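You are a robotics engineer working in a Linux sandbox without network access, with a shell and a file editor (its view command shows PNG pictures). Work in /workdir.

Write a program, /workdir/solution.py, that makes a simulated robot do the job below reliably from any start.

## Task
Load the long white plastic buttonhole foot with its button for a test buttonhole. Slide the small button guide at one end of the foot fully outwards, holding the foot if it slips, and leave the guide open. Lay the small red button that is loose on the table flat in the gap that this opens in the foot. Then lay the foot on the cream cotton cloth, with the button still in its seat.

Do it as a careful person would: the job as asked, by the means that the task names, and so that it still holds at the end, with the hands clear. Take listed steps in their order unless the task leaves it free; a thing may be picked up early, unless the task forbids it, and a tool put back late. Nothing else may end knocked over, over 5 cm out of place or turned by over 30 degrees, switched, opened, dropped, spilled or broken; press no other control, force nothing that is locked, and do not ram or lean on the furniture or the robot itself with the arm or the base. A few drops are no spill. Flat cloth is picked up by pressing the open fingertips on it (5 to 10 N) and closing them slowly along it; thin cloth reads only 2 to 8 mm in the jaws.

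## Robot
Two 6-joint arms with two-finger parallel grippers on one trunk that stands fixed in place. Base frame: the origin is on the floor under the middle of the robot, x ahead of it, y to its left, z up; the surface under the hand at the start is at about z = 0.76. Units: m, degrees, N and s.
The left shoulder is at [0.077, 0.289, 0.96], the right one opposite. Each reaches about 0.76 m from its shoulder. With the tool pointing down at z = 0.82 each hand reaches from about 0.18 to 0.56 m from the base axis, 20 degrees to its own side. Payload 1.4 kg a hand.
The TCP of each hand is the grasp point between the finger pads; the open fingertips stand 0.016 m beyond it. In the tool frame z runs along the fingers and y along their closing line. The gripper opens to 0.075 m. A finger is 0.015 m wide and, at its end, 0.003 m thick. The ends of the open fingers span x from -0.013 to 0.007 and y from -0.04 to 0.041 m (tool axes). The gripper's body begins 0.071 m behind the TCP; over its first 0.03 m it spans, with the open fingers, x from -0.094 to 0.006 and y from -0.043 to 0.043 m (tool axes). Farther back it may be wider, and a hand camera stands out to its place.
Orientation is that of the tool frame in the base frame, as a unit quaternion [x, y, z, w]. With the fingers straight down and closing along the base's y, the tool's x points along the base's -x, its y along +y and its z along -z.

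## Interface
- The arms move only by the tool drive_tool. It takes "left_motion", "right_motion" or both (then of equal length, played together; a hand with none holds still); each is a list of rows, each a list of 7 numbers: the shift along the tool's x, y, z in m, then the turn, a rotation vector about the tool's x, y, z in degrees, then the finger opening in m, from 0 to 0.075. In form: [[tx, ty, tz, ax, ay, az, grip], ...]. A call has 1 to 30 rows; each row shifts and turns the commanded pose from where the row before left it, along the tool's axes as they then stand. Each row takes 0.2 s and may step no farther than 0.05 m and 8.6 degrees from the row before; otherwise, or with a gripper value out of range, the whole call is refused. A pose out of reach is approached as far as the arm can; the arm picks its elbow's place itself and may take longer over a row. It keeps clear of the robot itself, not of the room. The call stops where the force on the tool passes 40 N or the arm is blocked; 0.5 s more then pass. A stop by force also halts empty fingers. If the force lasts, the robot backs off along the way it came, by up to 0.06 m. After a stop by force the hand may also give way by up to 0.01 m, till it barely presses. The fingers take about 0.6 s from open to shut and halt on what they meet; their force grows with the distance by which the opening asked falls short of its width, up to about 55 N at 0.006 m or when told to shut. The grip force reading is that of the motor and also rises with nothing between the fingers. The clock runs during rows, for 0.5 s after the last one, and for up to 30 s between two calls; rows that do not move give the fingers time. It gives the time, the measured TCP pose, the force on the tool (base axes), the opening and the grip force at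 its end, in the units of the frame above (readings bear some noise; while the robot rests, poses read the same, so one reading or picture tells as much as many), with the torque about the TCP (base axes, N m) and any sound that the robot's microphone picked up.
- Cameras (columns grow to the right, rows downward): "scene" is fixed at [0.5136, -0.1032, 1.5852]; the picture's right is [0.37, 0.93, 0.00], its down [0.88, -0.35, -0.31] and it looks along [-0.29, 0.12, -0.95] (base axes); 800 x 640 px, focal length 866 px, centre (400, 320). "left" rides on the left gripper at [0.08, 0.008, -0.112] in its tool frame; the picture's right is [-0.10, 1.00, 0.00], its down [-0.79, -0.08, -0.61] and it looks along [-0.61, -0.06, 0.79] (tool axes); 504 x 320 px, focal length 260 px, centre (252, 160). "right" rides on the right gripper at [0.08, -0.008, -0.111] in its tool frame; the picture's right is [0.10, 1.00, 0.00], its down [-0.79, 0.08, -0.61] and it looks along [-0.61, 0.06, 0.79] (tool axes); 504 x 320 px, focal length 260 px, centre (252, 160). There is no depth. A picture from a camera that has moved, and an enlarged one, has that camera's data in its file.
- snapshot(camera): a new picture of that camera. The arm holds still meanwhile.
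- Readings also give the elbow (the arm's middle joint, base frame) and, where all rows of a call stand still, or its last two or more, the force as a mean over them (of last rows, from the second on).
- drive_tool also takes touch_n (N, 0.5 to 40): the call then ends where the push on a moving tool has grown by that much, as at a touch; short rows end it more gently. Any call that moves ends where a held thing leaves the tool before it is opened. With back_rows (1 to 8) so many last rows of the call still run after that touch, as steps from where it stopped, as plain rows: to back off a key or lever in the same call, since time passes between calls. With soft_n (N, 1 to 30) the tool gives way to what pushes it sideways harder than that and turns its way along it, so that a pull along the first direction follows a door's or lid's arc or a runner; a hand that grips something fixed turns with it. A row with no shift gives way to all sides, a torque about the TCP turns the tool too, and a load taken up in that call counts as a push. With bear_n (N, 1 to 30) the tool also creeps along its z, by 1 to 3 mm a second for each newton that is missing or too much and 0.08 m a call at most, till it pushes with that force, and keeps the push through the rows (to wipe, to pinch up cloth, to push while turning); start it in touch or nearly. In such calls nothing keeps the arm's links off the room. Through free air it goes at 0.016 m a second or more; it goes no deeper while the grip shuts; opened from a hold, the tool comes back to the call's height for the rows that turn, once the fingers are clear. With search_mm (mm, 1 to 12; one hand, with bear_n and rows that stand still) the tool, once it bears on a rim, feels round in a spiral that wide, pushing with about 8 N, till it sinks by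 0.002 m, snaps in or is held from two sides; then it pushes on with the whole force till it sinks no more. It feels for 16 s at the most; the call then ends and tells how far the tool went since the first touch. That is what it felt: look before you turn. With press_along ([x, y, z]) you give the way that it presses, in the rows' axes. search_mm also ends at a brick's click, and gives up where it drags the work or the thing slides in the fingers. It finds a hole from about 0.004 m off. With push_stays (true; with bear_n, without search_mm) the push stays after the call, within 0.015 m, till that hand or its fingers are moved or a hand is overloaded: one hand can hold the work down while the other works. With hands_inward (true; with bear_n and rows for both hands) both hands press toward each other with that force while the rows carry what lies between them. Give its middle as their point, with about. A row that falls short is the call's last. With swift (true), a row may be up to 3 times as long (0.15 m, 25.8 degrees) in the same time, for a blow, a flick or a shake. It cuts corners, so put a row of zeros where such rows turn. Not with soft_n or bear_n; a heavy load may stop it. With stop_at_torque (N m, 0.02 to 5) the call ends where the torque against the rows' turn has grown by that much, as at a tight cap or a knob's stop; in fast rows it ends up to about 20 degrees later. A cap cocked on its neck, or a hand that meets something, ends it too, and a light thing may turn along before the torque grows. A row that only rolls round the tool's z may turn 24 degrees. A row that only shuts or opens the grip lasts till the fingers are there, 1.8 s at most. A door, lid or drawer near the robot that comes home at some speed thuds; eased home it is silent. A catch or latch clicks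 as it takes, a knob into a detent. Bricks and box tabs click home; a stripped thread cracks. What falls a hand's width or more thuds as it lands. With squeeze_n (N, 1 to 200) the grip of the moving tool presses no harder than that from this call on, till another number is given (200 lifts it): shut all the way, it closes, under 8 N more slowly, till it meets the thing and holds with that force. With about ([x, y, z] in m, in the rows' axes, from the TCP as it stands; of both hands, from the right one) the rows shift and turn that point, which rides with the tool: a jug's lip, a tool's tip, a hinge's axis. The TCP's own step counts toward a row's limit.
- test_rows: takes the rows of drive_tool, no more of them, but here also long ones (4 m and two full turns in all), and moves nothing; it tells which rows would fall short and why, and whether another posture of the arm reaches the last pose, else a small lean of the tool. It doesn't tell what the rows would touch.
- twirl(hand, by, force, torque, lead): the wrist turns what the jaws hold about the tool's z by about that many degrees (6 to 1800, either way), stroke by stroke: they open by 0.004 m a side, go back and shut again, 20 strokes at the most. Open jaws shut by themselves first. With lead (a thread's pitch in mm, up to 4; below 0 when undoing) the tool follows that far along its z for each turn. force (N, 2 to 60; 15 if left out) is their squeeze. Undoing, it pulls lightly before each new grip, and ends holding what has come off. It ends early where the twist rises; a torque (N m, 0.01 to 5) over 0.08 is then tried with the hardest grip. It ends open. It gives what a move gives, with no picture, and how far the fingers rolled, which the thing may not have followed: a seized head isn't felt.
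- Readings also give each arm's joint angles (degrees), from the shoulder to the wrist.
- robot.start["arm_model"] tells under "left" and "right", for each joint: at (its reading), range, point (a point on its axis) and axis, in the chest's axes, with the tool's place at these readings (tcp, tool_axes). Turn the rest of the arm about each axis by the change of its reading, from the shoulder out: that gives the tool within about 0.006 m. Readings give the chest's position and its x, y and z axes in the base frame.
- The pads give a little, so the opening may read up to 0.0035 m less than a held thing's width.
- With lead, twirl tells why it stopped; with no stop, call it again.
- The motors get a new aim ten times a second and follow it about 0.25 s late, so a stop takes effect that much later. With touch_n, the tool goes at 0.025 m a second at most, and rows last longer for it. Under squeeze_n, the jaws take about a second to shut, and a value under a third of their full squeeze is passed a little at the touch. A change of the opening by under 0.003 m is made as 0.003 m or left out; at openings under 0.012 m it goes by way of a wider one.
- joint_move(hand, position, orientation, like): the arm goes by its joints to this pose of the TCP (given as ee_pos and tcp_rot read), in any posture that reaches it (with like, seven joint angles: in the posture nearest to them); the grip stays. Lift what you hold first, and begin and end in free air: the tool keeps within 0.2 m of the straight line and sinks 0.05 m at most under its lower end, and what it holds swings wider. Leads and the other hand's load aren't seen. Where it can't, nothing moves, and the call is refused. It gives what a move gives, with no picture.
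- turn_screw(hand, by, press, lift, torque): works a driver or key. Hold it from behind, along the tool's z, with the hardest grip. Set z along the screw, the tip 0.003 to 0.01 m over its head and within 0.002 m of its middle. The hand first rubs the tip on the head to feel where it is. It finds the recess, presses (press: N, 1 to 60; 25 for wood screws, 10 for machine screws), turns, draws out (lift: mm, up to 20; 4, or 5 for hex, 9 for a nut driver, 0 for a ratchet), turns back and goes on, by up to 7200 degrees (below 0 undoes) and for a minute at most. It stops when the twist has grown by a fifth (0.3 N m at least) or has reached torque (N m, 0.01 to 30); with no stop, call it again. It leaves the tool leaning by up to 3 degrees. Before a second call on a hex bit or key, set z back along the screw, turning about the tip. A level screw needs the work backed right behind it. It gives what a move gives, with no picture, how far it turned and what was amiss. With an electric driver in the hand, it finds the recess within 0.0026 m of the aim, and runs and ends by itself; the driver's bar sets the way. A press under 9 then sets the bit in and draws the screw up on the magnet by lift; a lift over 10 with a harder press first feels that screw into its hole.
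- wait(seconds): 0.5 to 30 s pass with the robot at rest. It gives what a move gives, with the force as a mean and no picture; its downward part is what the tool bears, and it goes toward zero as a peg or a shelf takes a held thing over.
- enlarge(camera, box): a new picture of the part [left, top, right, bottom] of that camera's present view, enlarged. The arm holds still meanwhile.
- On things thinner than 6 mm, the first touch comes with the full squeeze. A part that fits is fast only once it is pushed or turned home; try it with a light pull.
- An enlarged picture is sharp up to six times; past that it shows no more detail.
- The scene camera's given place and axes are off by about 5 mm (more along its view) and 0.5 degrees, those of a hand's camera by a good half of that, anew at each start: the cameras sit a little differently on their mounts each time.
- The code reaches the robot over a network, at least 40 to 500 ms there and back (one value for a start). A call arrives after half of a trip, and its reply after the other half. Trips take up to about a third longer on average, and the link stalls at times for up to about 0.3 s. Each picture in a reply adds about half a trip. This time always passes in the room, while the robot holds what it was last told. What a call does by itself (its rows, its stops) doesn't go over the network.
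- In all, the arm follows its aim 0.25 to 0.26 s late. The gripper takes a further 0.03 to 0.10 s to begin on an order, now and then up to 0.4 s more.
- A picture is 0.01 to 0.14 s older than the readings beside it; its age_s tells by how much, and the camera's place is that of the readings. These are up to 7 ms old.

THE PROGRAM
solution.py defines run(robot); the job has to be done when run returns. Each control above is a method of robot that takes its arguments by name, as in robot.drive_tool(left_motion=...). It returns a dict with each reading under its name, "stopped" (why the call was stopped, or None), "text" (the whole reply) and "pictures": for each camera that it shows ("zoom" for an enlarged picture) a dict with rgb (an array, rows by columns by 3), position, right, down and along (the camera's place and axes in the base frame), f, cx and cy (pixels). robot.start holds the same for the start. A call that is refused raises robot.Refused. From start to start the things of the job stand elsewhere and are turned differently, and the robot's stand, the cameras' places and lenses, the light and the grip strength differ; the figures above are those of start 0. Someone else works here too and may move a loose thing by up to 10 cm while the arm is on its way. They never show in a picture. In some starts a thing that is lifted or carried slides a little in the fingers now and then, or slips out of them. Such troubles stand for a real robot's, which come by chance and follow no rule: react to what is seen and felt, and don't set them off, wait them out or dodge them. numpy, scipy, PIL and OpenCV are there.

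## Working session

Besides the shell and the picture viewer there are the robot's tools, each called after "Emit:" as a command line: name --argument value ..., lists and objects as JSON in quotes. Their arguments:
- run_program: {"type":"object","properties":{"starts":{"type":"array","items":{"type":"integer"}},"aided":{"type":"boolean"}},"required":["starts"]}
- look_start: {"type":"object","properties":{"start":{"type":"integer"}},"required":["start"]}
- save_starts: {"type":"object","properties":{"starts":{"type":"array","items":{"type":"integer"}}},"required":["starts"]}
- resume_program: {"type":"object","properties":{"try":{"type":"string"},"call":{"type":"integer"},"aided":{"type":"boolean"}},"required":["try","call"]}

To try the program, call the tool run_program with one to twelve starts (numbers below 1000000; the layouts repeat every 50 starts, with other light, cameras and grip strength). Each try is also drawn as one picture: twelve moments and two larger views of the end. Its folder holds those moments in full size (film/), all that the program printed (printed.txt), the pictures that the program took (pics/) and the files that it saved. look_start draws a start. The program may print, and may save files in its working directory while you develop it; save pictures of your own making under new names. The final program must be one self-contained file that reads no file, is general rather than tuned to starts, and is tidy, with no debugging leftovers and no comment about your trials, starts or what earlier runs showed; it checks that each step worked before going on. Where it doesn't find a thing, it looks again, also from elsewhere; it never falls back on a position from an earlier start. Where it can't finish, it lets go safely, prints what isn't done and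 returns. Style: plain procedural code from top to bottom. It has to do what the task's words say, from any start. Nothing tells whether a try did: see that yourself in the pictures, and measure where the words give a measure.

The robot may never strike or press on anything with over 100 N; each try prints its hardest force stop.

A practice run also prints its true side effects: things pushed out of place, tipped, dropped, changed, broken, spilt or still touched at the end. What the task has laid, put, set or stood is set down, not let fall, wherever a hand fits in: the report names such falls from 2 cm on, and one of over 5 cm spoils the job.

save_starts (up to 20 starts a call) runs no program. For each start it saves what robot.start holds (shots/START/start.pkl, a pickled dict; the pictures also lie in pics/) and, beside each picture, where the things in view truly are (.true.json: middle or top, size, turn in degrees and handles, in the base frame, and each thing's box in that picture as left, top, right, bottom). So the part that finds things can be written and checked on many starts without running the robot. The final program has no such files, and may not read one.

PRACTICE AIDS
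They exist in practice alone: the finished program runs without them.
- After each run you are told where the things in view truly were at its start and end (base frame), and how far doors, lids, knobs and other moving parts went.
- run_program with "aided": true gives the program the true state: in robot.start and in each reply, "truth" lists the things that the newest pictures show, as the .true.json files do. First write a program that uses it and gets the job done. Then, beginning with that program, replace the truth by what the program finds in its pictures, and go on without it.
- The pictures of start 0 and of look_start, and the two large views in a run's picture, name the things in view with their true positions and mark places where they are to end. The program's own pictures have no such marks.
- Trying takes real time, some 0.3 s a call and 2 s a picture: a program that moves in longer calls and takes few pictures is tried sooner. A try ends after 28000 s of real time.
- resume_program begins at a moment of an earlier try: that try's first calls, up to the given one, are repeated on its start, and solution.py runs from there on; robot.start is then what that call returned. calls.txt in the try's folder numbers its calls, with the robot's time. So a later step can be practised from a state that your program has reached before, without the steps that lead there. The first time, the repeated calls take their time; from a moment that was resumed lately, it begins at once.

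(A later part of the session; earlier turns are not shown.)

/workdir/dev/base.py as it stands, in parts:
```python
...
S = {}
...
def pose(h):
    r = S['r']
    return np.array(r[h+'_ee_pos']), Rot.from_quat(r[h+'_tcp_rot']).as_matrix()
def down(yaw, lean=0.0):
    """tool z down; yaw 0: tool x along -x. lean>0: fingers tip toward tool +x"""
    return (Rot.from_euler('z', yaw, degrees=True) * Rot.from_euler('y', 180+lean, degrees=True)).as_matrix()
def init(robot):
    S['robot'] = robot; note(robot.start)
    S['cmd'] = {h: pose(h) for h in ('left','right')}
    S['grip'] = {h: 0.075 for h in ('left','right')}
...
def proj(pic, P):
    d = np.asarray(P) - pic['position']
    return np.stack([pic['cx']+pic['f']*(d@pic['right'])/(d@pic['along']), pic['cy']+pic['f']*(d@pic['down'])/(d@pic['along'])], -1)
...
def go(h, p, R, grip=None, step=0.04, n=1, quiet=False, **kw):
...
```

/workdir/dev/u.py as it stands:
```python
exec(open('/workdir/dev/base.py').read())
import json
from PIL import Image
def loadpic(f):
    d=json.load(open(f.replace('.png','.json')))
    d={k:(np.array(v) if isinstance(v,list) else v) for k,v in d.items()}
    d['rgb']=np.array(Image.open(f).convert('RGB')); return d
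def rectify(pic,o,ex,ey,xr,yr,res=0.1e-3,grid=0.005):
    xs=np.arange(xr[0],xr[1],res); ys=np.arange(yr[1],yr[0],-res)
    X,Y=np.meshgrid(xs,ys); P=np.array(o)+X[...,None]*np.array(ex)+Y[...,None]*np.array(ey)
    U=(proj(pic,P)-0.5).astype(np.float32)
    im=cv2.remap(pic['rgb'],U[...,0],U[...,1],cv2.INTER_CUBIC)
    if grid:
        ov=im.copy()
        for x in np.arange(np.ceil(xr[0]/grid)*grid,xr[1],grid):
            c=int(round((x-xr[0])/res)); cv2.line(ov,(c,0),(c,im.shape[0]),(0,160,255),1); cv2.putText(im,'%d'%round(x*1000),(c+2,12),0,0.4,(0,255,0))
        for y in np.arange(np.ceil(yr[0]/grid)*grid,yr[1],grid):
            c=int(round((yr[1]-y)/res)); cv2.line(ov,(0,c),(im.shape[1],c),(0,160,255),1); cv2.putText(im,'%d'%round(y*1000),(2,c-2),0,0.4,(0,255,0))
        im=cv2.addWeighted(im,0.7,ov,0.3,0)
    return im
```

Emit:
run_program --starts '[20]' --aided true

```text
start 20: the program ran to its end; ended at 47 s after 46 calls; force stops 0; side effects: none; picture: runs/005_start20/film.png
truly, at the start (base frame, m): button guide plate middle [0.296, -0.075, 0.763], slid to 0.012 (shut 0.012, open 0.028); small button middle [0.276, 0.059, 0.761], turned -31.0 degrees; button seat top [0.291, -0.084, 0.763], turned 156.0 degrees; white buttonhole foot middle [0.32, -0.025, 0.764], turned 156.0 degrees; cotton sample piece middle [0.47, -0.018, 0.76], its own corners [[0.391, 0.047, 0.761], [0.397, -0.081, 0.76], [0.544, -0.08, 0.761], [0.538, 0.047, 0.76]], 100% lying open; small button middle [0.41, -0.122, 0.761], turned -27.0 degrees; buttonhole foot carriage middle [0.329, -0.001, 0.762], slid to -0.0 (shut 0.0, open 0.034); zigzag presser foot middle [0.464, -0.215, 0.763], turned -90.0 degrees; reverse key middle [0.537,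 -0.325, 0.972], slid to -0.0 (shut 0.0, open 0.003); start and stop key middle [0.537, -0.325, 0.946], slid to -0.0 (shut 0.0, open 0.003); spare bobbin middle [0.475, -0.275, 0.766], turned -52.0 degrees; large button middle [0.515, -0.115, 0.761], turned -77.0 degrees; cloth offcut middle [0.439, 0.168, 0.761], its own corners [[0.398, 0.193, 0.76], [0.43, 0.13, 0.76], [0.479, 0.142, 0.76], [0.447, 0.205, 0.76]], 100% lying open; lint brush middle [0.399, 0.258, 0.763], turned -78.0 degrees; bobbin cover latch middle [0.569, -0.321, 0.847], slid to -0.0 (shut 0.0, open 0.003); tailors chalk middle [0.519, 0.122, 0.763], turned -64.0 degrees
truly, at the end (base frame, m): button guide plate middle [0.296, -0.073, 0.763], slid to 0.012 (shut 0.012, open 0.028); small button middle [0.276, 0.059, 0.761], turned -31.0 degrees; button seat top [0.291, -0.082, 0.763], turned 155.0 degrees; white buttonhole foot middle [0.32, -0.024, 0.764], turned 155.0 degrees; cotton sample piece middle [0.47, -0.018, 0.76], its own corners [[0.391, 0.047, 0.761], [0.397, -0.081, 0.76], [0.544, -0.08, 0.761], [0.538, 0.047, 0.76]], 100% lying open; buttonhole foot carriage middle [0.33, 0.0, 0.762], slid to 0.0 (shut 0.0, open 0.034); small button middle [0.41, -0.122, 0.761], turned -27.0 degrees; cloth offcut middle [0.439, 0.168, 0.761], its own corners [[0.398, 0.193, 0.76], [0.43, 0.13, 0.76], [0.479, 0.142, 0.76], [0.447, 0.205, 0.76]], 100% lying open; tailors chalk middle [0.519, 0.122, 0.763], turned -64.0 degrees; large button middle [0.515, -0.115, 0.761], turned -77.0 degrees; lint brush middle [0.399, 0.258, 0.763], turned -78.0 degrees; zigzag presser foot middle [0.464, -0.215, 0.763], turned -90.0 degrees; thimble middle [0.48, 0.265, 0.771], turned -90.0 degrees; small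 button middle [0.591, 0.165, 0.765], turned -11.0 degrees; shirt placket strip middle [0.647, 0.0, 0.761], its own corners [[0.592, -0.117, 0.76], [0.682, -0.123, 0.76], [0.696, 0.115, 0.762], [0.607, 0.12, 0.763]], 100% lying open; large button middle [0.594, 0.201, 0.765], turned -55.0 degrees
truly, parts that move: button guide plate slides from 12 (shut) to 28 (open) mm: 12 at the start, 12 to 12 on the way, 12 at the end; buttonhole foot carriage slides from 0 (shut) to 34 (open) mm: -0 at the start, -0 to -0 on the way, 0 at the end; reverse key slides from 0 (shut) to 3 (open) mm: -0 at the start, -0 to -0 on the way, -0 at the end; start and stop key slides from 0 (shut) to 3 (open) mm: -0 at the start, -0 to -0 on the way, -0 at the end; bobbin cover latch slides from 0 (shut) to 3 (open) mm: -0 at the start, -0 to -0 on the way, -0 at the end; accessory tray slides from 0 (shut) to 100 (open) mm: 0 at the start, 0 to 0 on the way, 0 at the end
.075 0.1 [50.5, 65.5, 0.0, 32.1, 81.0, 90.3, 10.6]
left cmd [ 0.3542 -0.0662  0.82  ] err [-1.5022 -0.0606 -5.2   ] [0.7 0.1 0.2] None F [6.1, -8.9, -0.6] gap 0.075 0.0 [50.5, 66.8, 0.0, 39.0, 74.7, 90.4, 10.7]
[-60.2703  67.5752  38.55    73.8748  -0.      29.7297]
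left cmd [ 0.3159 -0.1041  0.84  ] err [ 0.1  3.2 -3.5] [0.6 0.3 0.6] None F [-5.5, 8.9, -0.8] gap 0.075 0.1 [60.1, 68.1, 0.0, 31.7, 81.0, 90.1, -29.3]
left cmd [ 0.3159 -0.1041  0.81  ] err [ 0.6  0.9 -5.4] [0.6 0.3 0.6] None F [0.8, 0.1, -0.2] gap 0.075 0.1 [60.1, 69.1, 0.0, 37.0, 74.7, 90.0, -29.3]
[-54.5224  41.743   94.1102  18.9658 -16.8695  31.6837]
left cmd [ 0.3159 -0.1041  0.82  ] err [-1.1  1.2 -7.9] [1.3 0.3 0.3] None F [3.8, -6.0, -1.6] gap 0.075 0.2 [54.7, 39.7, 0.0, 91.5, 24.7, 73.7, -31.4]
left cmd [ 0.3159 -0.1041  0.79  ] err [ 3.  -4.3  9.4] [-0.8 -1.   0.2] None F [0.2, 0.1, 3.4] gap 0.075 0.0 [54.7, 40.9, 0.0, 93.6, 19.2, 73.7, -31.5]
[-38.3994  34.5138  96.9462  48.54     0.     -98.3994]
left cmd [0.3459 0.0179 0.85  ] err [-3.3     2.7385 -7.9   ] [ 1.   0.8 -0.6] None F [0.3, -0.3, -2.1] gap 0.075 0.1 [38.5, 32.7, 0.0, 94.3, 54.2, 90.3, 97.9]
left cmd [0.3459 0.0179 0.82  ] err [ 2.6    -2.3615  7.2   ] [-0.4 -0.9 -0.5] None F [0.7, -1.0, 3.4] gap 0.075 0.1 [38.5, 33.7, 0.0, 96.4, 48.9, 90.3, 98.0]
[ -50.5675   44.9422   86.7972   59.7262   27.913  -113.4259]
left cmd [0.3458 0.0189 0.82  ] err [-0.9    -0.1615  2.2   ] [-0.6  0.4 -0.2] None F [-4.8, 7.7, 0.7] gap 0.075 0.1 [50.4, 41.3, 0.0, 85.1, 64.6, 117.4, 112.9]
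left cmd [0.3458 0.0189 0.79  ] err [ 0.5    -2.1615  4.5   ] [-0.6 -0.  -0. ] None F [0.1, -0.8, 0.9] gap 0.075 0.0 [50.5, 44.3, 0.0, 86.6, 60.0, 117.6, 113.3]
[-55.1415  42.2617  90.4626  44.8827 -24.8925  84.3302]
left cmd [ 0.2775 -0.0652  0.82  ] err [ 69.0022  83.6394 -26.9   ] [   4.3    5.1 -156.3] None F [1.8, -1.2, -0.9] gap 0.075 0.1 [50.4, 45.5, 0.0, 85.0, 62.4, 117.1, 117.1]
left cmd [ 0.2775 -0.0652  0.79  ] err [ 71.2022  81.5394 -10.1   ] [   5.5    4.2 -156. ] None F [-0.6, -0.5, 9.2] gap 0.0748 0.1 [50.5, 46.9, 0.0, 85.9, 59.4, 117.4, 117.6]
[-64.9654  43.838   83.3128  52.8492  -0.      75.0346]
left cmd [ 0.2775 -0.0652  0.84  ] err [ 66.4022  81.5394 -32.9   ] [   4.3    6.  -155.6] None F [5.5, -6.1, -1.7] gap 0.075 0.1 [41.0, 35.9, 0.0, 97.0, 48.6, 95.0, 105.3]
left cmd [ 0.2775 -0.0652  0.81  ] err [ 71.4022  80.8394 -22.8   ] [   5.7    4.3 -155.5] None F [0.5, 0.1, 3.3] gap 0.075 0.1 [40.6, 37.8, 0.0, 99.2, 42.9, 95.1, 105.0]
None
```

```bash
cd /workdir; cat > dev/t.py <<'E'
exec(open('/workdir/dev/u.py').read())
L=pickle.load(open('runs/005_start20/log.pkl','rb'))
Z=[r['pictures']['zoom']['rgb'] for t,r in L if t=='zoom']; Z2=[r['pictures']['zoom']['rgb'] for t,r in L if t=='zoom2']
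print(len(Z))
im=np.vstack([np.hstack([Z[1],Z2[1],Z[4]]),np.hstack([Z2[4],Z[6],Z2[6]]),np.hstack([Z[0],Z2[3],Z2[5]])])
Image.fromarray(np.clip(im*1.3,0,255).astype(np.uint8)).resize((1890,1200),Image.LANCZOS).save('pics/a.png')
E
rm -f pics/a.png; python3 dev/t.py
```

```text
9
```

View /workdir/pics/a.png

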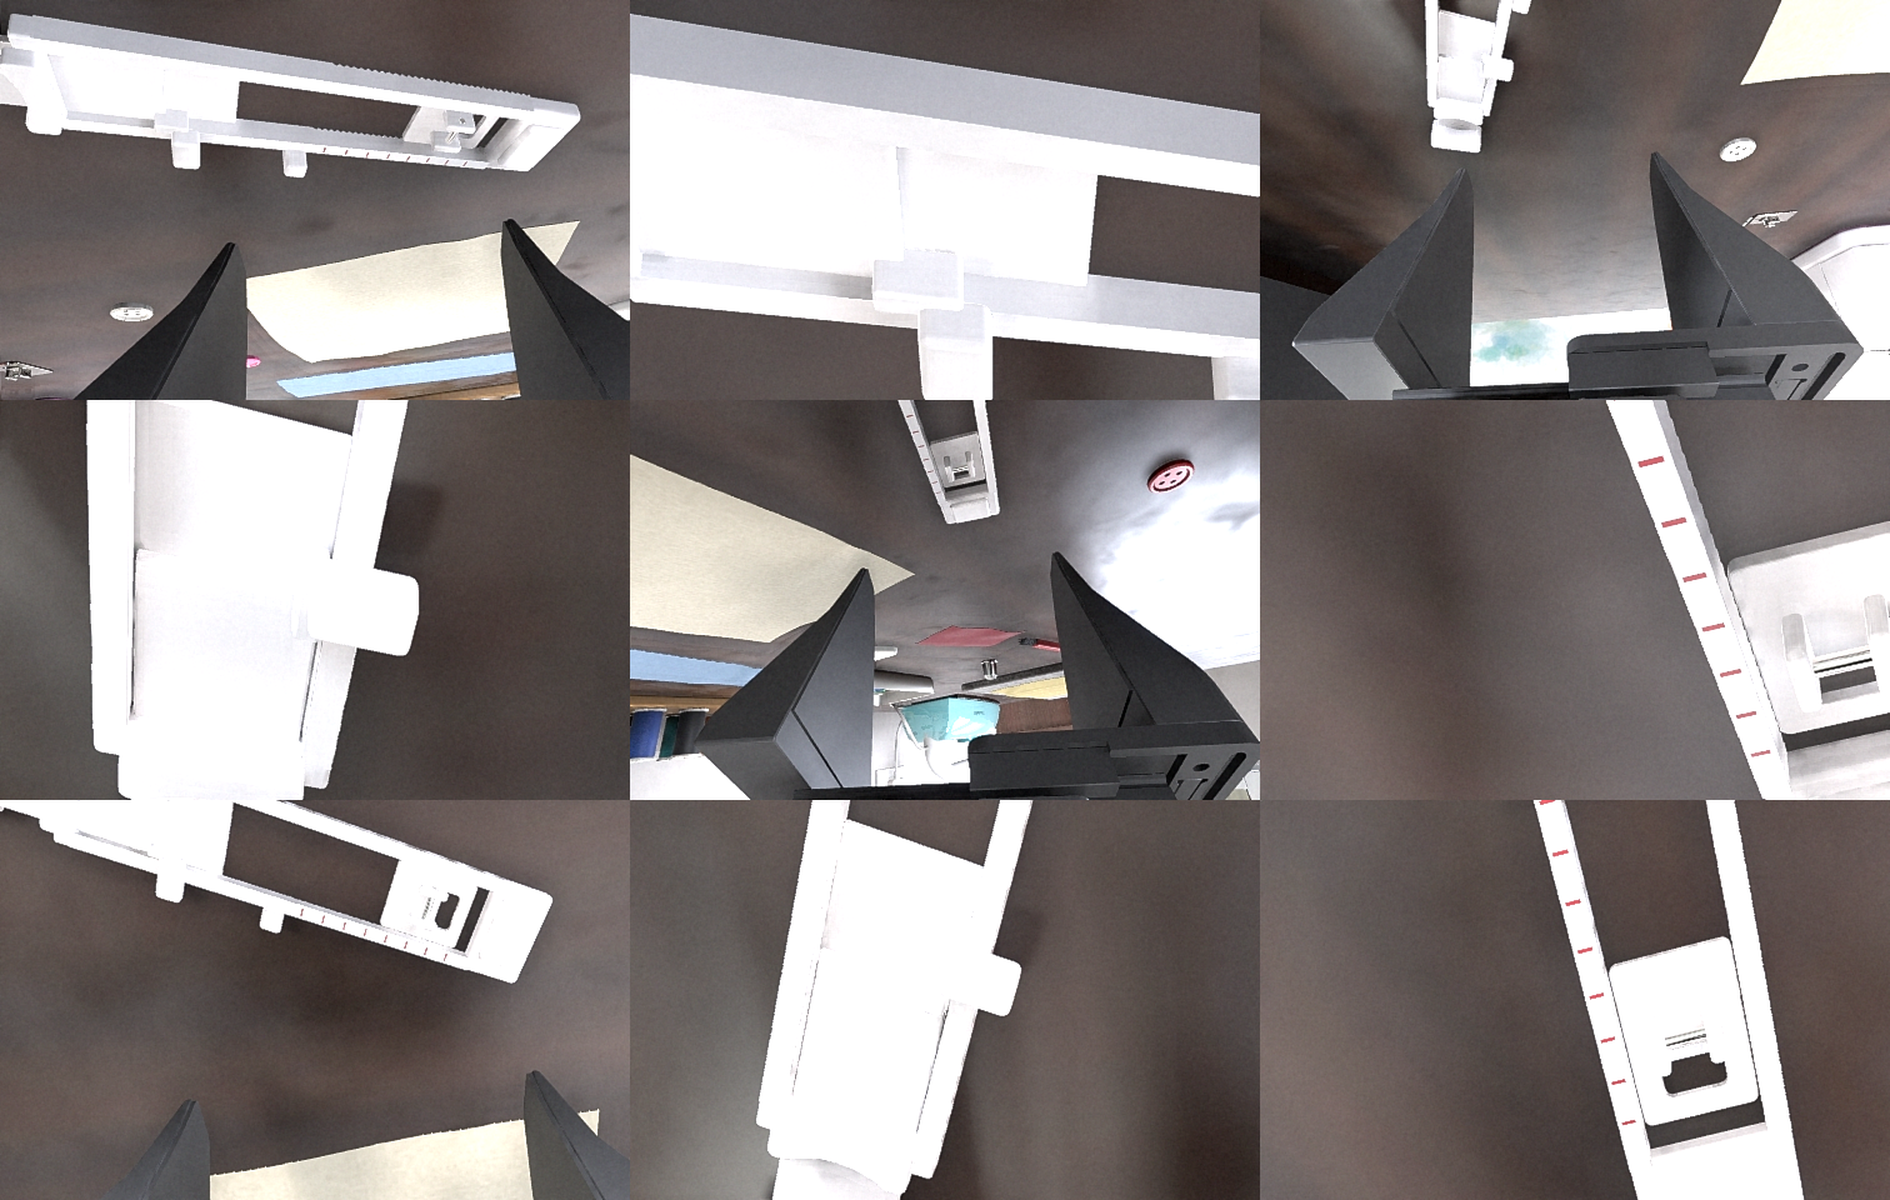

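```bash
cd /workdir; cat > dev/fit.py <<'E'
exec(open('/workdir/dev/u.py').read())
from scipy.ndimage import map_coordinates, gaussian_filter1d
from scipy.optimize import least_squares
import itertools
P0=dict(L=53.5,W=10,Wi=7,H=4.2,H0=0,rear=-39.2,rH0=0.5,rH=4.2,c0=-36.3,c1=-17,cH0=0.2,cH=2,fl=19.4,fH=1.4,j0=50,j1=54.5,jW=8,jH=8,tW=7,tH0=1.5,tH=3,b0=64.4,b1=71.5,bW=9,bH0=1,bH=8.5,a0=4.3,a1=9.2,aW=14,aH0=1,aH=8.5,e0=26.3,e1=31.5,eW=14,eH0=4.5,eH=8.5)
def boxes(p,d=0):
    g=lambda k:p[k]
    return np.array([
     [-g('L'),g('L'),g('Wi'),g('W'),g('H0'),g('H')],[-g('L'),g('L'),-g('W'),-g('Wi'),g('H0'),g('H')],
     [-g('L'),g('rear'),-g('W'),g('W'),g('rH0'),g('rH')],[g('c0'),g('c1'),-g('Wi'),g('Wi'),g('cH0'),g('cH')],
     [g('fl'),g('L'),-g('Wi'),g('Wi'),0,g('fH')],[g('j0'),g('j1'),-g('jW'),g('jW'),3,g('jH')],
     [31+d,g('b0')+d+2,-g('tW'),g('tW'),g('tH0'),g('tH')],[g('b0')+d,g('b1')+d,-g('bW'),g('bW'),g('bH0'),g('bH')],
     [g('a0'),g('a1'),g('W'),g('aW'),g('aH0'),g('aH')],[g('e0')+d,g('e1')+d,6,g('eW'),g('eH0'),g('eH')]]).reshape(-1,3,2)*1e-3
def outline(B,eye,step=0.001,trim=0.0012):
    out=[]
    for bi,b in enumerate(B):
        for a in range(3):
            i,j=(a+1)%3,(a+2)%3
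            n=int((b[a,1]-b[a,0]-2*trim)/step)+1
            if n<1 or b[a,1]-b[a,0]<2*trim: continue
            t=(trim+(np.arange(n)+0.5)/n*(b[a,1]-b[a,0]-2*trim))/(b[a,1]-b[a,0])
            for si,sj in itertools.product((0,1),(0,1)):
                fi=(eye[i]-b[i,si])*(2*si-1)>0; fj=(eye[j]-b[j,sj])*(2*sj-1)>0
                if fi==fj: continue
                F=np.zeros((n,3)); F[:,a]=t; F[:,i]=si; F[:,j]=sj
                X=b[:,0]+F*(b[:,1]-b[:,0]); N=np.cross(np.eye(3)[a],X-eye); N/=np.linalg.norm(N,axis=1)[:,None]
                o=np.zeros(3); o[i]=2*si-1; o[j]=2*sj-1
                N*=np.sign(N@o)[:,None]
                out.append(np.c_[np.full(n,bi),F,X,N])
    out=np.vstack(out)
    ok=np.ones(len(out),bool)
    for off in (0.0002,0.001):
        D=out[:,4:7]+off*out[:,7:]-eye
        T=(B[None]-eye[None,None,:,None])/D[:,None,:,None]
        ok&=~(T.min(3).max(2)<T.max(3).min(2)).any(1)
    out=out[ok]
    return out[:,0].astype(int),out[:,1:4],out[:,4:7],out[:,7:]
def world(x,X): return X@Rot.from_rotvec(x[3:6]).as_matrix().T@Rot.from_euler('z',x[6]).as_matrix().T+x[:3]
def Rm(x): return Rot.from_euler('z',x[6]).as_matrix()@Rot.from_rotvec(x[3:6]).as_matrix()
def measure(pic,img,x,B,rng):
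    eye=Rm(x).T@(pic['position']-x[:3])
    bi,F,X,N=outline(B,eye)
    U=proj(pic,world(x,X)); n=proj(pic,world(x,X+N*1e-4))-U; sc=np.linalg.norm(n,axis=1); n/=sc[:,None]; 
    rp=max(3,rng*1e4*np.median(sc)); s=np.arange(-rp,rp+.01,0.5)
    Q=U[:,None]+s[None,:,None]*n[:,None]-0.5
    pr=map_coordinates(img,[Q[...,1],Q[...,0]],order=1,mode='nearest')
    g=-gaussian_filter1d(pr,2,axis=1,order=1)*2
    k=np.clip((g*np.exp(-0.5*(s/rp)**2)).argmax(1),1,len(s)-2); r=np.arange(len(k))
    a,b,c=g[r,k-1],g[r,k],g[r,k+1]
    off=s[k]+0.5*np.clip(0.5*(a-c)/np.minimum(a-2*b+c,-1e-6),-1,1)
    h,w=img.shape
    ok=(b>6)&(U[:,0]>3)&(U[:,0]<w-3)&(U[:,1]>3)&(U[:,1]<h-3)
    return bi[ok],F[ok],(U+off[:,None]*n)[ok],n[ok]
def resid(pic,x,B,m,bias=0):
    bi,F,U,n=m
    X=B[bi,:,0]+F*(B[bi,:,1]-B[bi,:,0])
    return ((proj(pic,world(x,X))-U)*n).sum(1)+bias
def fitpose(pic,img,x,B,rngs=(0.004,0.003,0.002,0.001,0.001)):
    x=x.copy(); x0=x.copy()
    for rng in rngs:
        m=measure(pic,img,x,B,rng)
        def f(v):
            y=x.copy(); y[:6]=v
            return np.r_[resid(pic,y,B,m),(v[3:5])/0.1*rng*1000,(v[2]-x0[2])/0.01*rng*1000]
        s=least_squares(f,x[:6],loss='cauchy',f_scale=max(0.5,rng*500),x_scale=[.001]*3+[.01]*3); x[:6]=s.x
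    return x,m,s
def coarse(pic,img,c,yaw,B):
    ex=np.array([np.cos(yaw),np.sin(yaw),0]); ey=np.cross([0,0,1],ex)
    q=dict(pic); q['rgb']=img
    best=None
    T=np.zeros((50,160),np.float32)
    for b in B*1000: T[int(round(25-b[1,1])):int(round(25-b[1,0])),int(round(70+b[0,0])):int(round(70+b[0,1]))]=1
    for dy in np.radians(np.arange(-8,9,2)):
        ex=np.array([np.cos(yaw+dy),np.sin(yaw+dy),0]); ey=np.cross([0,0,1],ex)
        im=rectify(q,c+[0,0,0.003],ex,ey,(-0.1,0.12),(-0.055,0.055),res=0.001,grid=0)
        r=cv2.matchTemplate(im,T,cv2.TM_CCOEFF_NORMED); _,v,_,l=cv2.minMaxLoc(r)
        if best is None or v>best[0]: best=(v,c+ex*(l[0]-30)*1e-3-ey*(l[1]-30)*1e-3,yaw+dy)
    return np.r_[best[1],0,0,0,best[2]]
def draw(pic,x,B,m=None,k=2):
    im=cv2.resize(pic['rgb'],None,fx=k,fy=k,interpolation=cv2.INTER_CUBIC)
    eye=Rm(x).T@(pic['position']-x[:3]); bi,F,X,N=outline(B,eye,step=0.0005,trim=0.0001)
    for u in proj(pic,world(x,X)): cv2.circle(im,(int(u[0]*k),int(u[1]*k)),1,(255,0,0),-1)
    return im
if __name__=='__main__':
    V=[]
    L=pickle.load(open('runs/005_start20/log.pkl','rb'))
    xs={}
    B=boxes(P0)
    for i,(t,r) in enumerate(L):
        if t=='view':
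            pic=r['pictures']['left']; img=pic['rgb'][...,2].astype(np.float32)
            x=coarse(pic,img,np.array([0.318,-0.024,0.76]),np.arctan2(-0.91,-0.41),B); x,m,s=fitpose(pic,img,x,B)
            pic=L[i+1][1]['pictures']['zoom']; img=pic['rgb'][...,2].astype(np.float32)
            x,m,s=fitpose(pic,img,x,B); V.append((pic,img,x)); print(x[:3],np.degrees(x[3:6]),len(m[0]),np.median(abs(s.fun)))
    for f in ['001_zoom','005_zoom','008_zoom','012_zoom','015_zoom']:
        pic=loadpic(f'runs/003_start0/pics/{f}.png'); img=pic['rgb'][...,2].astype(np.float32)
        x=coarse(pic,img,np.array([0.356,-0.03,0.76]),np.arctan2(-0.99,-0.15),B); x,m,s=fitpose(pic,img,x,B); V.append((pic,img,x)); print(x[:3],np.degrees(x[3:6]),len(m[0]),np.median(abs(s.fun)))
    keys=[k for k in P0 if k not in('L','H0')]; p=dict(P0)
    for it in range(4):
        B=boxes(p); M=[measure(pic,img,x,B,0.0012) for pic,img,x in V]
        def f(v):
            q=dict(p); q.update(zip(keys,v[:len(keys)])); B=boxes(q); o=[(v[:len(keys)]-[P0[k] for k in keys])*0.5]
            for i,(pic,img,x) in enumerate(V):
                w=v[len(keys)+7*i:len(keys)+7*i+7]; y=np.r_[w[:3]*1e-3,w[3:6]*1e-2,x[6]]
                o.append(resid(pic,y,B,M[i],w[6])); o.append([w[6]*3])
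            return np.concatenate(o)
        v0=np.concatenate([[p[k] for k in keys]]+[np.r_[x[:3]*1e3,x[3:6]*1e2,0] for _,_,x in V])
        s=least_squares(f,v0,loss='cauchy',f_scale=0.5,max_nfev=15); p.update(zip(keys,s.x))
        for i in range(len(V)):
            w=s.x[len(keys)+7*i:len(keys)+7*i+7]; V[i][2][:6]=np.r_[w[:3]*1e-3,w[3:6]*1e-2]
            if it==3: print(V[i][2][:3],np.degrees(V[i][2][3:6]).round(1),round(w[6],2))
        print(np.median(abs(s.fun)))
    print({k:round(float(v),2) for k,v in p.items()})
    ims=[draw(V[i][0],V[i][2],boxes(p),k=2) for i in (1,2,10,13)]
    Image.fromarray(np.vstack([np.hstack(ims[:2]),np.hstack(ims[2:])])).save('pics/a.png')
E
rm -f pics/a.png; time python3 dev/fit.py
```

```text
[ 0.3066 -0.0378  0.7743] [ 6.203  -9.867  -6.0875] 350 0.461109393121311
[ 0.3024 -0.039   0.7688] [ 5.4572 -4.7177 -5.9339] 386 0.33225875466200994
[ 0.3083 -0.0334  0.7755] [ 5.3088 -1.3715  1.8978] 294 0.2586741440965557
[ 0.3085 -0.0323  0.7767] [1.3843 3.137  0.9371] 216 0.26489457601159144
[ 0.3058 -0.0355  0.7812] [-7.7409 11.4335 -1.0724] 176 0.6044895479483964
[ 0.3154 -0.0399  0.7848] [  3.2914 -12.0222  -3.4572] 219 0.22210366192226177
[ 0.3088 -0.0437  0.772 ] [ 3.4312 -5.9477 -2.0357] 186 0.2353776375236786
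[ 0.3109 -0.0431  0.7695] [ 1.1363 -4.7431  0.3576] 215 0.20189939458245612
[ 0.314  -0.0404  0.7803] [ 2.529  -9.1763 -3.284 ] 233 0.28286800626718445
[ 0.3542 -0.0234  0.7993] [-4.3124 21.4131 -3.9347] 419 0.7130371123217729
[ 0.3572 -0.0366  0.7648] [6.0548 9.0657 2.7296] 290 0.6905861130303413
[ 0.3585 -0.039   0.7652] [5.3183 7.3425 2.3004] 287 0.5777892620541362
[ 0.3578 -0.0399  0.7659] [4.9335 6.2005 1.9378] 292 0.5551044863539727
[ 0.3572 -0.0361  0.7628] [ 8.0325 -6.4232 -1.8389] 194 0.44528082882494946
0.2163400334620058
0.2210687397759511
0.1770055094775257
[ 0.3069 -0.0391  0.77  ] [ 2.9 -2.9 -4.8] 0.15
[ 0.3017 -0.0399  0.7688] [ 3.2 -3.9 -5.3] -0.06
[ 0.3082 -0.0358  0.7698] [ 5.1 -3.   1.7] 0.44
[ 0.3073 -0.0341  0.7705] [ 1.4 -1.5  1.4] 0.27
[ 0.302  -0.0452  0.7702] [ 1.6  7.9 -2. ] 0.09
[ 0.316  -0.0402  0.776 ] [ 3.7 -4.2 -3.1] 0.16
[ 0.3097 -0.0432  0.7686] [ 4.5 -3.4 -1.6] 0.03
[ 0.3113 -0.0432  0.7675] [ 4.5 -3.5  0.6] -0.21
[ 0.3143 -0.0403  0.7746] [ 2.2 -4.2 -3.2] 0.07
[ 0.3496 -0.0219  0.7765] [-1.9  1.  -0.3] 0.62
[ 0.3578 -0.0377  0.7612] [1.5 0.9 0.4] 0.28
[ 0.3594 -0.0401  0.7614] [1.7 0.5 0.2] 0.29
[ 0.3591 -0.0412  0.7613] [2.1 0.2 0.1] 0.35
[ 0.3571 -0.0357  0.7619] [ 0.8 -1.6 -1.9] 0.17
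0.168867214918974
{'L': 53.5, 'W': 10.2, 'Wi': 7.49, 'H': 4.58, 'H0': 0.0, 'rear': -39.94, 'rH0': 0.52, 'rH': 4.43, 'c0': -36.81, 'c1': -18.07, 'cH0': 0.63, 'cH': 1.41, 'fl': 18.5, 'fH': 1.47, 'j0': 49.85, 'j1': 53.46, 'jW': 7.87, 'jH': 7.84, 'tW': 7.06, 'tH0': 1.97, 'tH': 3.0, 'b0': 63.26, 'b1': 69.51, 'bW': 8.51, 'bH0': -0.97, 'bH': 9.28, 'a0': 3.73, 'a1': 8.09, 'aW': 13.54, 'aH0': 0.75, 'aH': 8.84, 'e0': 25.34, 'e1': 30.32, 'eW': 13.67, 'eH0': 5.29, 'eH': 8.66}
real	0m12.133s
user	0m18.729s
sys	0m0.224s
```

View /workdir/pics/a.png

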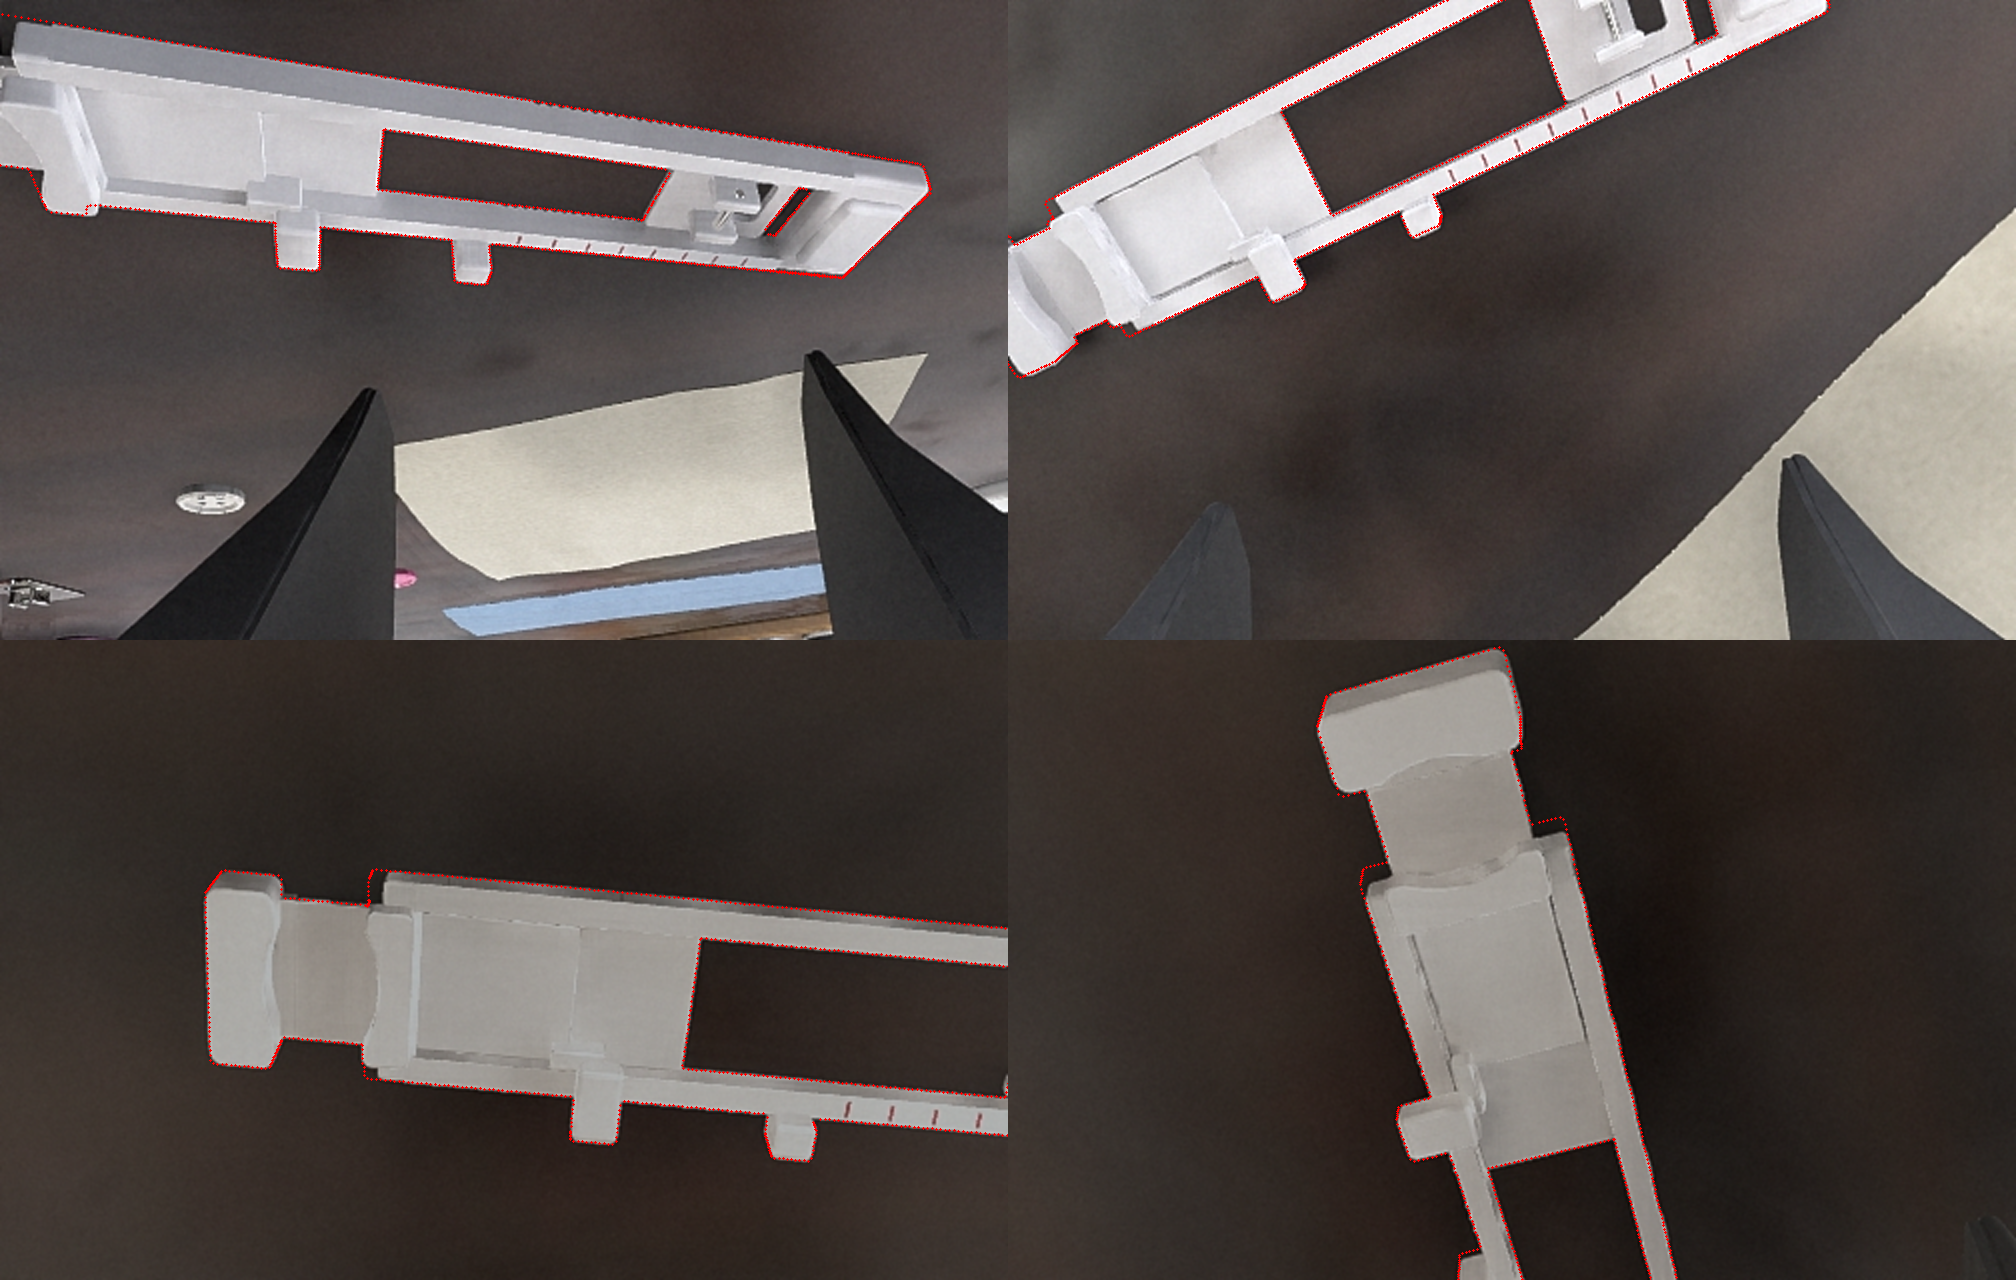

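```bash
cd /workdir; cat > dev/t.py <<'E'
exec(open('/workdir/dev/fit.py').read().split("if __name__")[0])
rows=[]
for s in range(40):
    T={}
    for c in ['scene','left','right']:
        for t in json.load(open(f'shots/{s}/pics/000_{c}.true.json'))['things']: T.setdefault(t['name'],t)
    if not all(k in T for k in ['button seat','buttonhole foot carriage']): continue
    f=T['white buttonhole foot'];g=T['button guide plate']; a=np.radians(f['yaw']); ex=np.array([-np.sin(a),np.cos(a),0]); ey=np.cross([0,0,1],ex); R=np.array([ex,ey,[0,0,1]])
    c=np.array(f['centre']); c[2]=0.76
    rows.append([R@(np.array(v)-c)*1000 for v in (g['handles'][0],g['centre'],T['button seat']['top'],T['buttonhole foot carriage']['centre'],f['centre'])])
print(np.mean(rows,0),len(rows))
p={'L': 53.5, 'W': 10.2, 'Wi': 7.49, 'H': 4.58, 'H0': 0.0, 'rear': -39.94, 'rH0': 0.52, 'rH': 4.43, 'c0': -36.81, 'c1': -18.07, 'cH0': 0.63, 'cH': 1.41, 'fl': 18.5, 'fH': 1.47, 'j0': 49.85, 'j1': 53.46, 'jW': 7.87, 'jH': 7.84, 'tW': 7.06, 'tH0': 1.97, 'tH': 3.0, 'b0': 63.26, 'b1': 69.51, 'bW': 8.51, 'bH0': -0.97, 'bH': 9.28, 'a0': 3.73, 'a1': 8.09, 'aW': 13.54, 'aH0': 0.75, 'aH': 8.84, 'e0': 25.34, 'e1': 30.32, 'eW': 13.67, 'eH0': 5.29, 'eH': 8.66}
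B=boxes(p); B[[0,1,4],0,1]=0.052
out={'scene':[],'left':[],'right':[]}
for s in range(40):
    st=pickle.load(open(f'shots/{s}/start.pkl','rb'))
    for cam in out:
        T={t['name']:t for t in json.load(open(f'shots/{s}/pics/000_{cam}.true.json'))['things']}
        if 'white buttonhole foot' not in T: continue
        f=T['white buttonhole foot']; c=np.array(f['centre']); c[2]=0.76
        pic=st['pictures'][cam]; img=pic['rgb'][...,2].astype(np.float32)
        x=coarse(pic,img,c,np.radians(f['yaw']+90),B)
        for rng in (0.003,0.002,0.002):
            m=measure(pic,img,x,B,rng)
            if len(m[0])<300: break
            def F(v):
                y=x.copy(); y[[0,1,2,5]]=v[:4]; return resid(pic,y,B,m,v[4])
            r=least_squares(F,np.r_[x[[0,1,2,5]],0],loss='cauchy',f_scale=0.3,x_scale=[.001]*3+[.01,1]); x[[0,1,2,5]]=r.x[:4]
        else:
            if np.median(abs(r.fun))<0.3: out[cam].append(np.r_[(x[:3]-c)*1000,np.linalg.norm(x[:3]-pic['position'])/np.linalg.norm(c-pic['position']),r.x[4]])
for cam in out: print(cam,len(out[cam]),np.median(out[cam],0),np.mean(out[cam],0),np.std(out[cam],0))
E
python3 dev/t.py
```

```text
[[ 68.4818  -1.8533   6.    ]
 [ 55.1622  -1.1131   3.075 ]
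 [ 65.4835  -1.8402   3.    ]
 [-25.5565  -1.8507   2.    ]
 [  0.       0.       4.075 ]] 40
scene 40 [-0.8446  1.1945 11.3536  0.9864  0.1733] [-1.2181  0.8232 11.7166  0.9864  0.1715] [5.73   4.6094 6.2361 0.0072 0.1217]
left 37 [-3.5428 -1.2686  6.0162  0.9851  0.1195] [-2.7167 -2.4123  6.9126  0.9843  0.1164] [9.5341 8.002  9.4637 0.0163 0.1884]
right 36 [-0.9877 -0.972   6.0829  0.9817 -0.0314] [-0.742  -1.1803  6.0155  0.9853 -0.0553] [ 8.3325 12.0532  9.8902  0.0131  0.3078]
```

```bash
cd /workdir; cat >> dev/base.py <<'E'
def fk(h, q):
    m = S['robot'].start['arm_model'][h]
    R = np.eye(3); t = np.zeros(3)
    for a, p, ax, qi in zip(m['at'], m['point'], m['axis'], q):
        Rj = Rot.from_rotvec(np.array(ax)*np.radians(qi-a)).as_matrix(); p=np.array(p)
        t = t + R @ (p - Rj @ p); R = R @ Rj
    return R @ m['tcp'] + t + [0,0,0.96], Rot.from_matrix(R @ np.array(m['tool_axes']).T).as_matrix()
J6 = [0,1,3,4,5,6]
def nik(h, p, R, q0):
    q = np.array(q0, float)
    for _ in range(8):
        p0, R0 = fk(h, q); J = np.zeros((6,6))
        for k, j in enumerate(J6):
            d = q.copy(); d[j] += 0.01; p1, R1 = fk(h, d)
            J[:,k] = np.r_[p1-p0, Rot.from_matrix(R1@R0.T).as_rotvec()]/0.01
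        q[J6] += np.linalg.solve(J, np.r_[p-p0, Rot.from_matrix(R@R0.T).as_rotvec()])
    return q
E
cat > dev/e4.py <<'E'
def run(robot):
    init(robot)
    go('right', [0.2,-0.4,0.95], down(-20))
    out = []
    for p, R in [([0.35,0.05,0.85],down(-30)), ([0.44,0.02,0.85],down(20,-10))]:
        h = 'left'
        r = go(h, p, R)
        qc = nik(h, *S['cmd'][h], r[h+'_joint angles'])
        seq = np.r_[np.arange(0,2.01,0.5), np.arange(1.75,-1.01,-0.25), np.arange(-0.75,2.01,0.25), -2,-2,2,2]
        for s in seq:
            c = qc.copy(); c[J6] += s*np.array([1,-1,1,1,1,1])
            r = go(h, *fk(h, c), quiet=True)
            q = nik(h, *pose(h), c)
            out.append(np.r_[s, (q-qc)[J6]*[1,-1,1,1,1,1], (np.array(r[h+'_joint angles'])-qc)[J6]*[1,-1,1,1,1,1], r[h+'_ft_force']])
    np.save('fr.npy', np.array(out))
E
cat dev/base.py dev/e4.py > solution.py
```

```text
(no output)
```

Emit:
run_program --starts '[0,20]'

```text
start 0: the program ran to its end; ended at 57 s after 69 calls; force stops 0; side effects: none; picture: runs/006_start0/film.png
truly, at the start (base frame, m): button guide plate middle [0.348, -0.084, 0.763], slid to 0.012 (shut 0.012, open 0.028); small button middle [0.427, 0.05, 0.761], turned -37.0 degrees; button seat top [0.346, -0.094, 0.763], turned 171.0 degrees; white buttonhole foot middle [0.358, -0.03, 0.764], turned 171.0 degrees; cotton sample piece middle [0.52, -0.018, 0.76], its own corners [[0.441, 0.047, 0.761], [0.447, -0.081, 0.76], [0.594, -0.08, 0.761], [0.588, 0.047, 0.76]], 100% lying open; buttonhole foot carriage middle [0.36, -0.004, 0.762], slid to -0.0 (shut 0.0, open 0.034); small button middle [0.46, -0.122, 0.761], turned -27.0 degrees; cloth offcut middle [0.489, 0.167, 0.761], its own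 corners [[0.448, 0.193, 0.76], [0.48, 0.13, 0.76], [0.529, 0.142, 0.76], [0.497, 0.205, 0.76]], 100% lying open; lint brush middle [0.449, 0.258, 0.763], turned -78.0 degrees; zigzag presser foot middle [0.514, -0.215, 0.763], turned -90.0 degrees; spare bobbin middle [0.525, -0.275, 0.766], turned -52.0 degrees; tailors chalk middle [0.569, 0.122, 0.763], turned -64.0 degrees; thimble middle [0.53, 0.265, 0.771], turned -90.0 degrees; large button middle [0.565, -0.115, 0.761], turned -77.0 degrees; accessory tray middle [0.621, -0.296, 0.812], slid to 0.0 (shut 0.0, open 0.1); small button middle [0.641, 0.165, 0.765], turned -11.0 degrees
truly, at the end (base frame, m): button guide plate middle [0.348, -0.084, 0.763], slid to 0.012 (shut 0.012, open 0.028); small button middle [0.427, 0.05, 0.761], turned -37.0 degrees; button seat top [0.346, -0.094, 0.763], turned 171.0 degrees; white buttonhole foot middle [0.358, -0.03, 0.764], turned 171.0 degrees; cotton sample piece middle [0.52, -0.018, 0.76], its own corners [[0.441, 0.047, 0.761], [0.447, -0.081, 0.76], [0.594, -0.08, 0.761], [0.588, 0.047, 0.76]], 100% lying open; buttonhole foot carriage middle [0.36, -0.004, 0.762], slid to -0.0 (shut 0.0, open 0.034); small button middle [0.46, -0.122, 0.761], turned -27.0 degrees; cloth offcut middle [0.489, 0.167, 0.761], its own corners [[0.448, 0.193, 0.76], [0.48, 0.13, 0.76], [0.529, 0.142, 0.76], [0.497, 0.205, 0.76]], 100% lying open; tailors chalk middle [0.569, 0.122, 0.763], turned -64.0 degrees; large button middle [0.565, -0.115, 0.761], turned -77.0 degrees; lint brush middle [0.449, 0.258, 0.763], turned -78.0 degrees; zigzag presser foot middle [0.514, -0.215, 0.763], turned -90.0 degrees; small button middle [0.641, 0.165, 0.765], turned -11.0 degrees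; thimble middle [0.53, 0.265, 0.771], turned -90.0 degrees; shirt placket strip middle [0.697, 0.0, 0.761], its own corners [[0.642, -0.117, 0.76], [0.732, -0.123, 0.76], [0.746, 0.115, 0.762], [0.657, 0.12, 0.763]], 100% lying open; large button middle [0.644, 0.201, 0.765], turned -55.0 degrees
truly, parts that move: button guide plate slides from 12 (shut) to 28 (open) mm: 12 at the start, 12 to 12 on the way, 12 at the end; buttonhole foot carriage slides from 0 (shut) to 34 (open) mm: -0 at the start, -0 to -0 on the way, -0 at the end; accessory tray slides from 0 (shut) to 100 (open) mm: 0 at the start, 0 to 0 on the way, 0 at the end
right cmd [ 0.2  -0.4   0.95] err [ 1.7 -0.7  1.3] [-0.  -0.1 -0. ] None F [0.1, 2.4, -0.9] gap 0.075 0.1 [-32.3, -12.0, 0.0, 121.8, 70.1, 90.0, -12.3]
left cmd [0.35 0.05 0.85] err [-2.8  3.   2.2] [-0.1  0.1  0.7] None F [-5.9, 5.0, -0.7] gap 0.075 0.0 [39.5, 37.8, 0.0, 83.5, 58.8, 89.9, 10.1]
left cmd [0.44 0.02 0.85] err [-3.4 -2.7  4.2] [-0.4 -0.4 -0.6] None F [-4.4, 3.7, 0.5] gap 0.075 0.1 [35.4, 49.0, 0.0, 62.5, 62.2, 98.1, 54.4]

start 20: the program ran to its end; ended at 78 s after 69 calls; force stops 0; side effects: none; picture: runs/006_start20/film.png
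truly, at the start (base frame, m): button guide plate middle [0.296, -0.075, 0.763], slid to 0.012 (shut 0.012, open 0.028); small button middle [0.276, 0.059, 0.761], turned -31.0 degrees; button seat top [0.291, -0.084, 0.763], turned 156.0 degrees; white buttonhole foot middle [0.32, -0.025, 0.764], turned 156.0 degrees; cotton sample piece middle [0.47, -0.018, 0.76], its own corners [[0.391, 0.047, 0.761], [0.397, -0.081, 0.76], [0.544, -0.08, 0.761], [0.538, 0.047, 0.76]], 100% lying open; small button middle [0.41, -0.122, 0.761], turned -27.0 degrees; buttonhole foot carriage middle [0.329, -0.001, 0.762], slid to -0.0 (shut 0.0, open 0.034); zigzag presser foot middle [0.464, -0.215, 0.763], turned -90.0 degrees; reverse key middle [0.537, -0.325, 0.972], slid to -0.0 (shut 0.0, open 0.003); start and stop key middle [0.537, -0.325, 0.946], slid to -0.0 (shut 0.0, open 0.003); spare bobbin middle [0.475, -0.275, 0.766], turned -52.0 degrees; large button middle [0.515, -0.115, 0.761], turned -77.0 degrees; cloth offcut middle [0.439, 0.168, 0.761], its own corners [[0.398, 0.193, 0.76], [0.43, 0.13, 0.76], [0.479, 0.142, 0.76], [0.447, 0.205, 0.76]], 100% lying open; lint brush middle [0.399, 0.258, 0.763], turned -78.0 degrees; bobbin cover latch middle [0.569, -0.321, 0.847], slid to -0.0 (shut 0.0, open 0.003); tailors chalk middle [0.519, 0.122, 0.763], turned -64.0 degrees
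truly, at the end (base frame, m): button guide plate middle [0.296, -0.075, 0.763], slid to 0.012 (shut 0.012, open 0.028); small button middle [0.276, 0.059, 0.761], turned -31.0 degrees; button seat top [0.291, -0.084, 0.763], turned 156.0 degrees; white buttonhole foot middle [0.32, -0.025, 0.764], turned 156.0 degrees; cotton sample piece middle [0.47, -0.018, 0.76], its own corners [[0.391, 0.047, 0.761], [0.397, -0.081, 0.76], [0.544, -0.08, 0.761], [0.538, 0.047, 0.76]], 100% lying open; buttonhole foot carriage middle [0.329, -0.001, 0.762], slid to -0.0 (shut 0.0, open 0.034); tailors chalk middle [0.519, 0.122, 0.763], turned -64.0 degrees; cloth offcut middle [0.439, 0.168, 0.761], its own corners [[0.398, 0.193, 0.76], [0.43, 0.13, 0.76], [0.479, 0.142, 0.76], [0.447, 0.205, 0.76]], 100% lying open; small button middle [0.41, -0.122, 0.761], turned -27.0 degrees; large button middle [0.515, -0.115, 0.761], turned -77.0 degrees; small button middle [0.591, 0.165, 0.765], turned -11.0 degrees; shirt placket strip middle [0.647, 0.0, 0.761], its own corners [[0.592, -0.117, 0.76], [0.682, -0.123, 0.76], [0.696, 0.115, 0.762], [0.607, 0.12, 0.763]], 100% lying open; lint brush middle [0.399, 0.258, 0.763], turned -78.0 degrees; thimble middle [0.48, 0.265, 0.771], turned -90.0 degrees; large button middle [0.594, 0.201, 0.765], turned -55.0 degrees; zigzag presser foot middle [0.464, -0.215, 0.763], turned -90.0 degrees
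truly, parts that move: button guide plate slides from 12 (shut) to 28 (open) mm: 12 at the start, 12 to 12 on the way, 12 at the end; buttonhole foot carriage slides from 0 (shut) to 34 (open) mm: -0 at the start, -0 to -0 on the way, -0 at the end; reverse key slides from 0 (shut) to 3 (open) mm: -0 at the start, -0 to -0 on the way, -0 at the end; start and stop key slides from 0 (shut) to 3 (open) mm: -0 at the start, -0 to -0 on the way, -0 at the end; bobbin cover latch slides from 0 (shut) to 3 (open) mm: -0 at the start, -0 to -0 on the way, -0 at the end
right cmd [ 0.2  -0.4   0.95] err [ 0.1 -1.   2.4] [-0.6 -0.1 -0. ] None F [-1.1, 2.5, -0.5] gap 0.075 0.0 [-32.3, -12.6, 0.0, 122.0, 70.2, 90.4, -12.3]
left cmd [0.35 0.05 0.85] err [-0.5 -0.1  3.4] [ 0.1 -0.3  0.3] None F [-7.7, 5.0, 0.1] gap 0.075 0.1 [39.8, 38.3, 0.0, 82.3, 59.2, 90.2, 10.0]
left cmd [0.44 0.02 0.85] err [-2.1 -2.   3. ] [-0.5 -0.3 -0.6] None F [-9.0, 6.2, -1.0] gap 0.075 0.1 [35.2, 49.2, 0.0, 62.4, 62.0, 97.8, 54.2]
```

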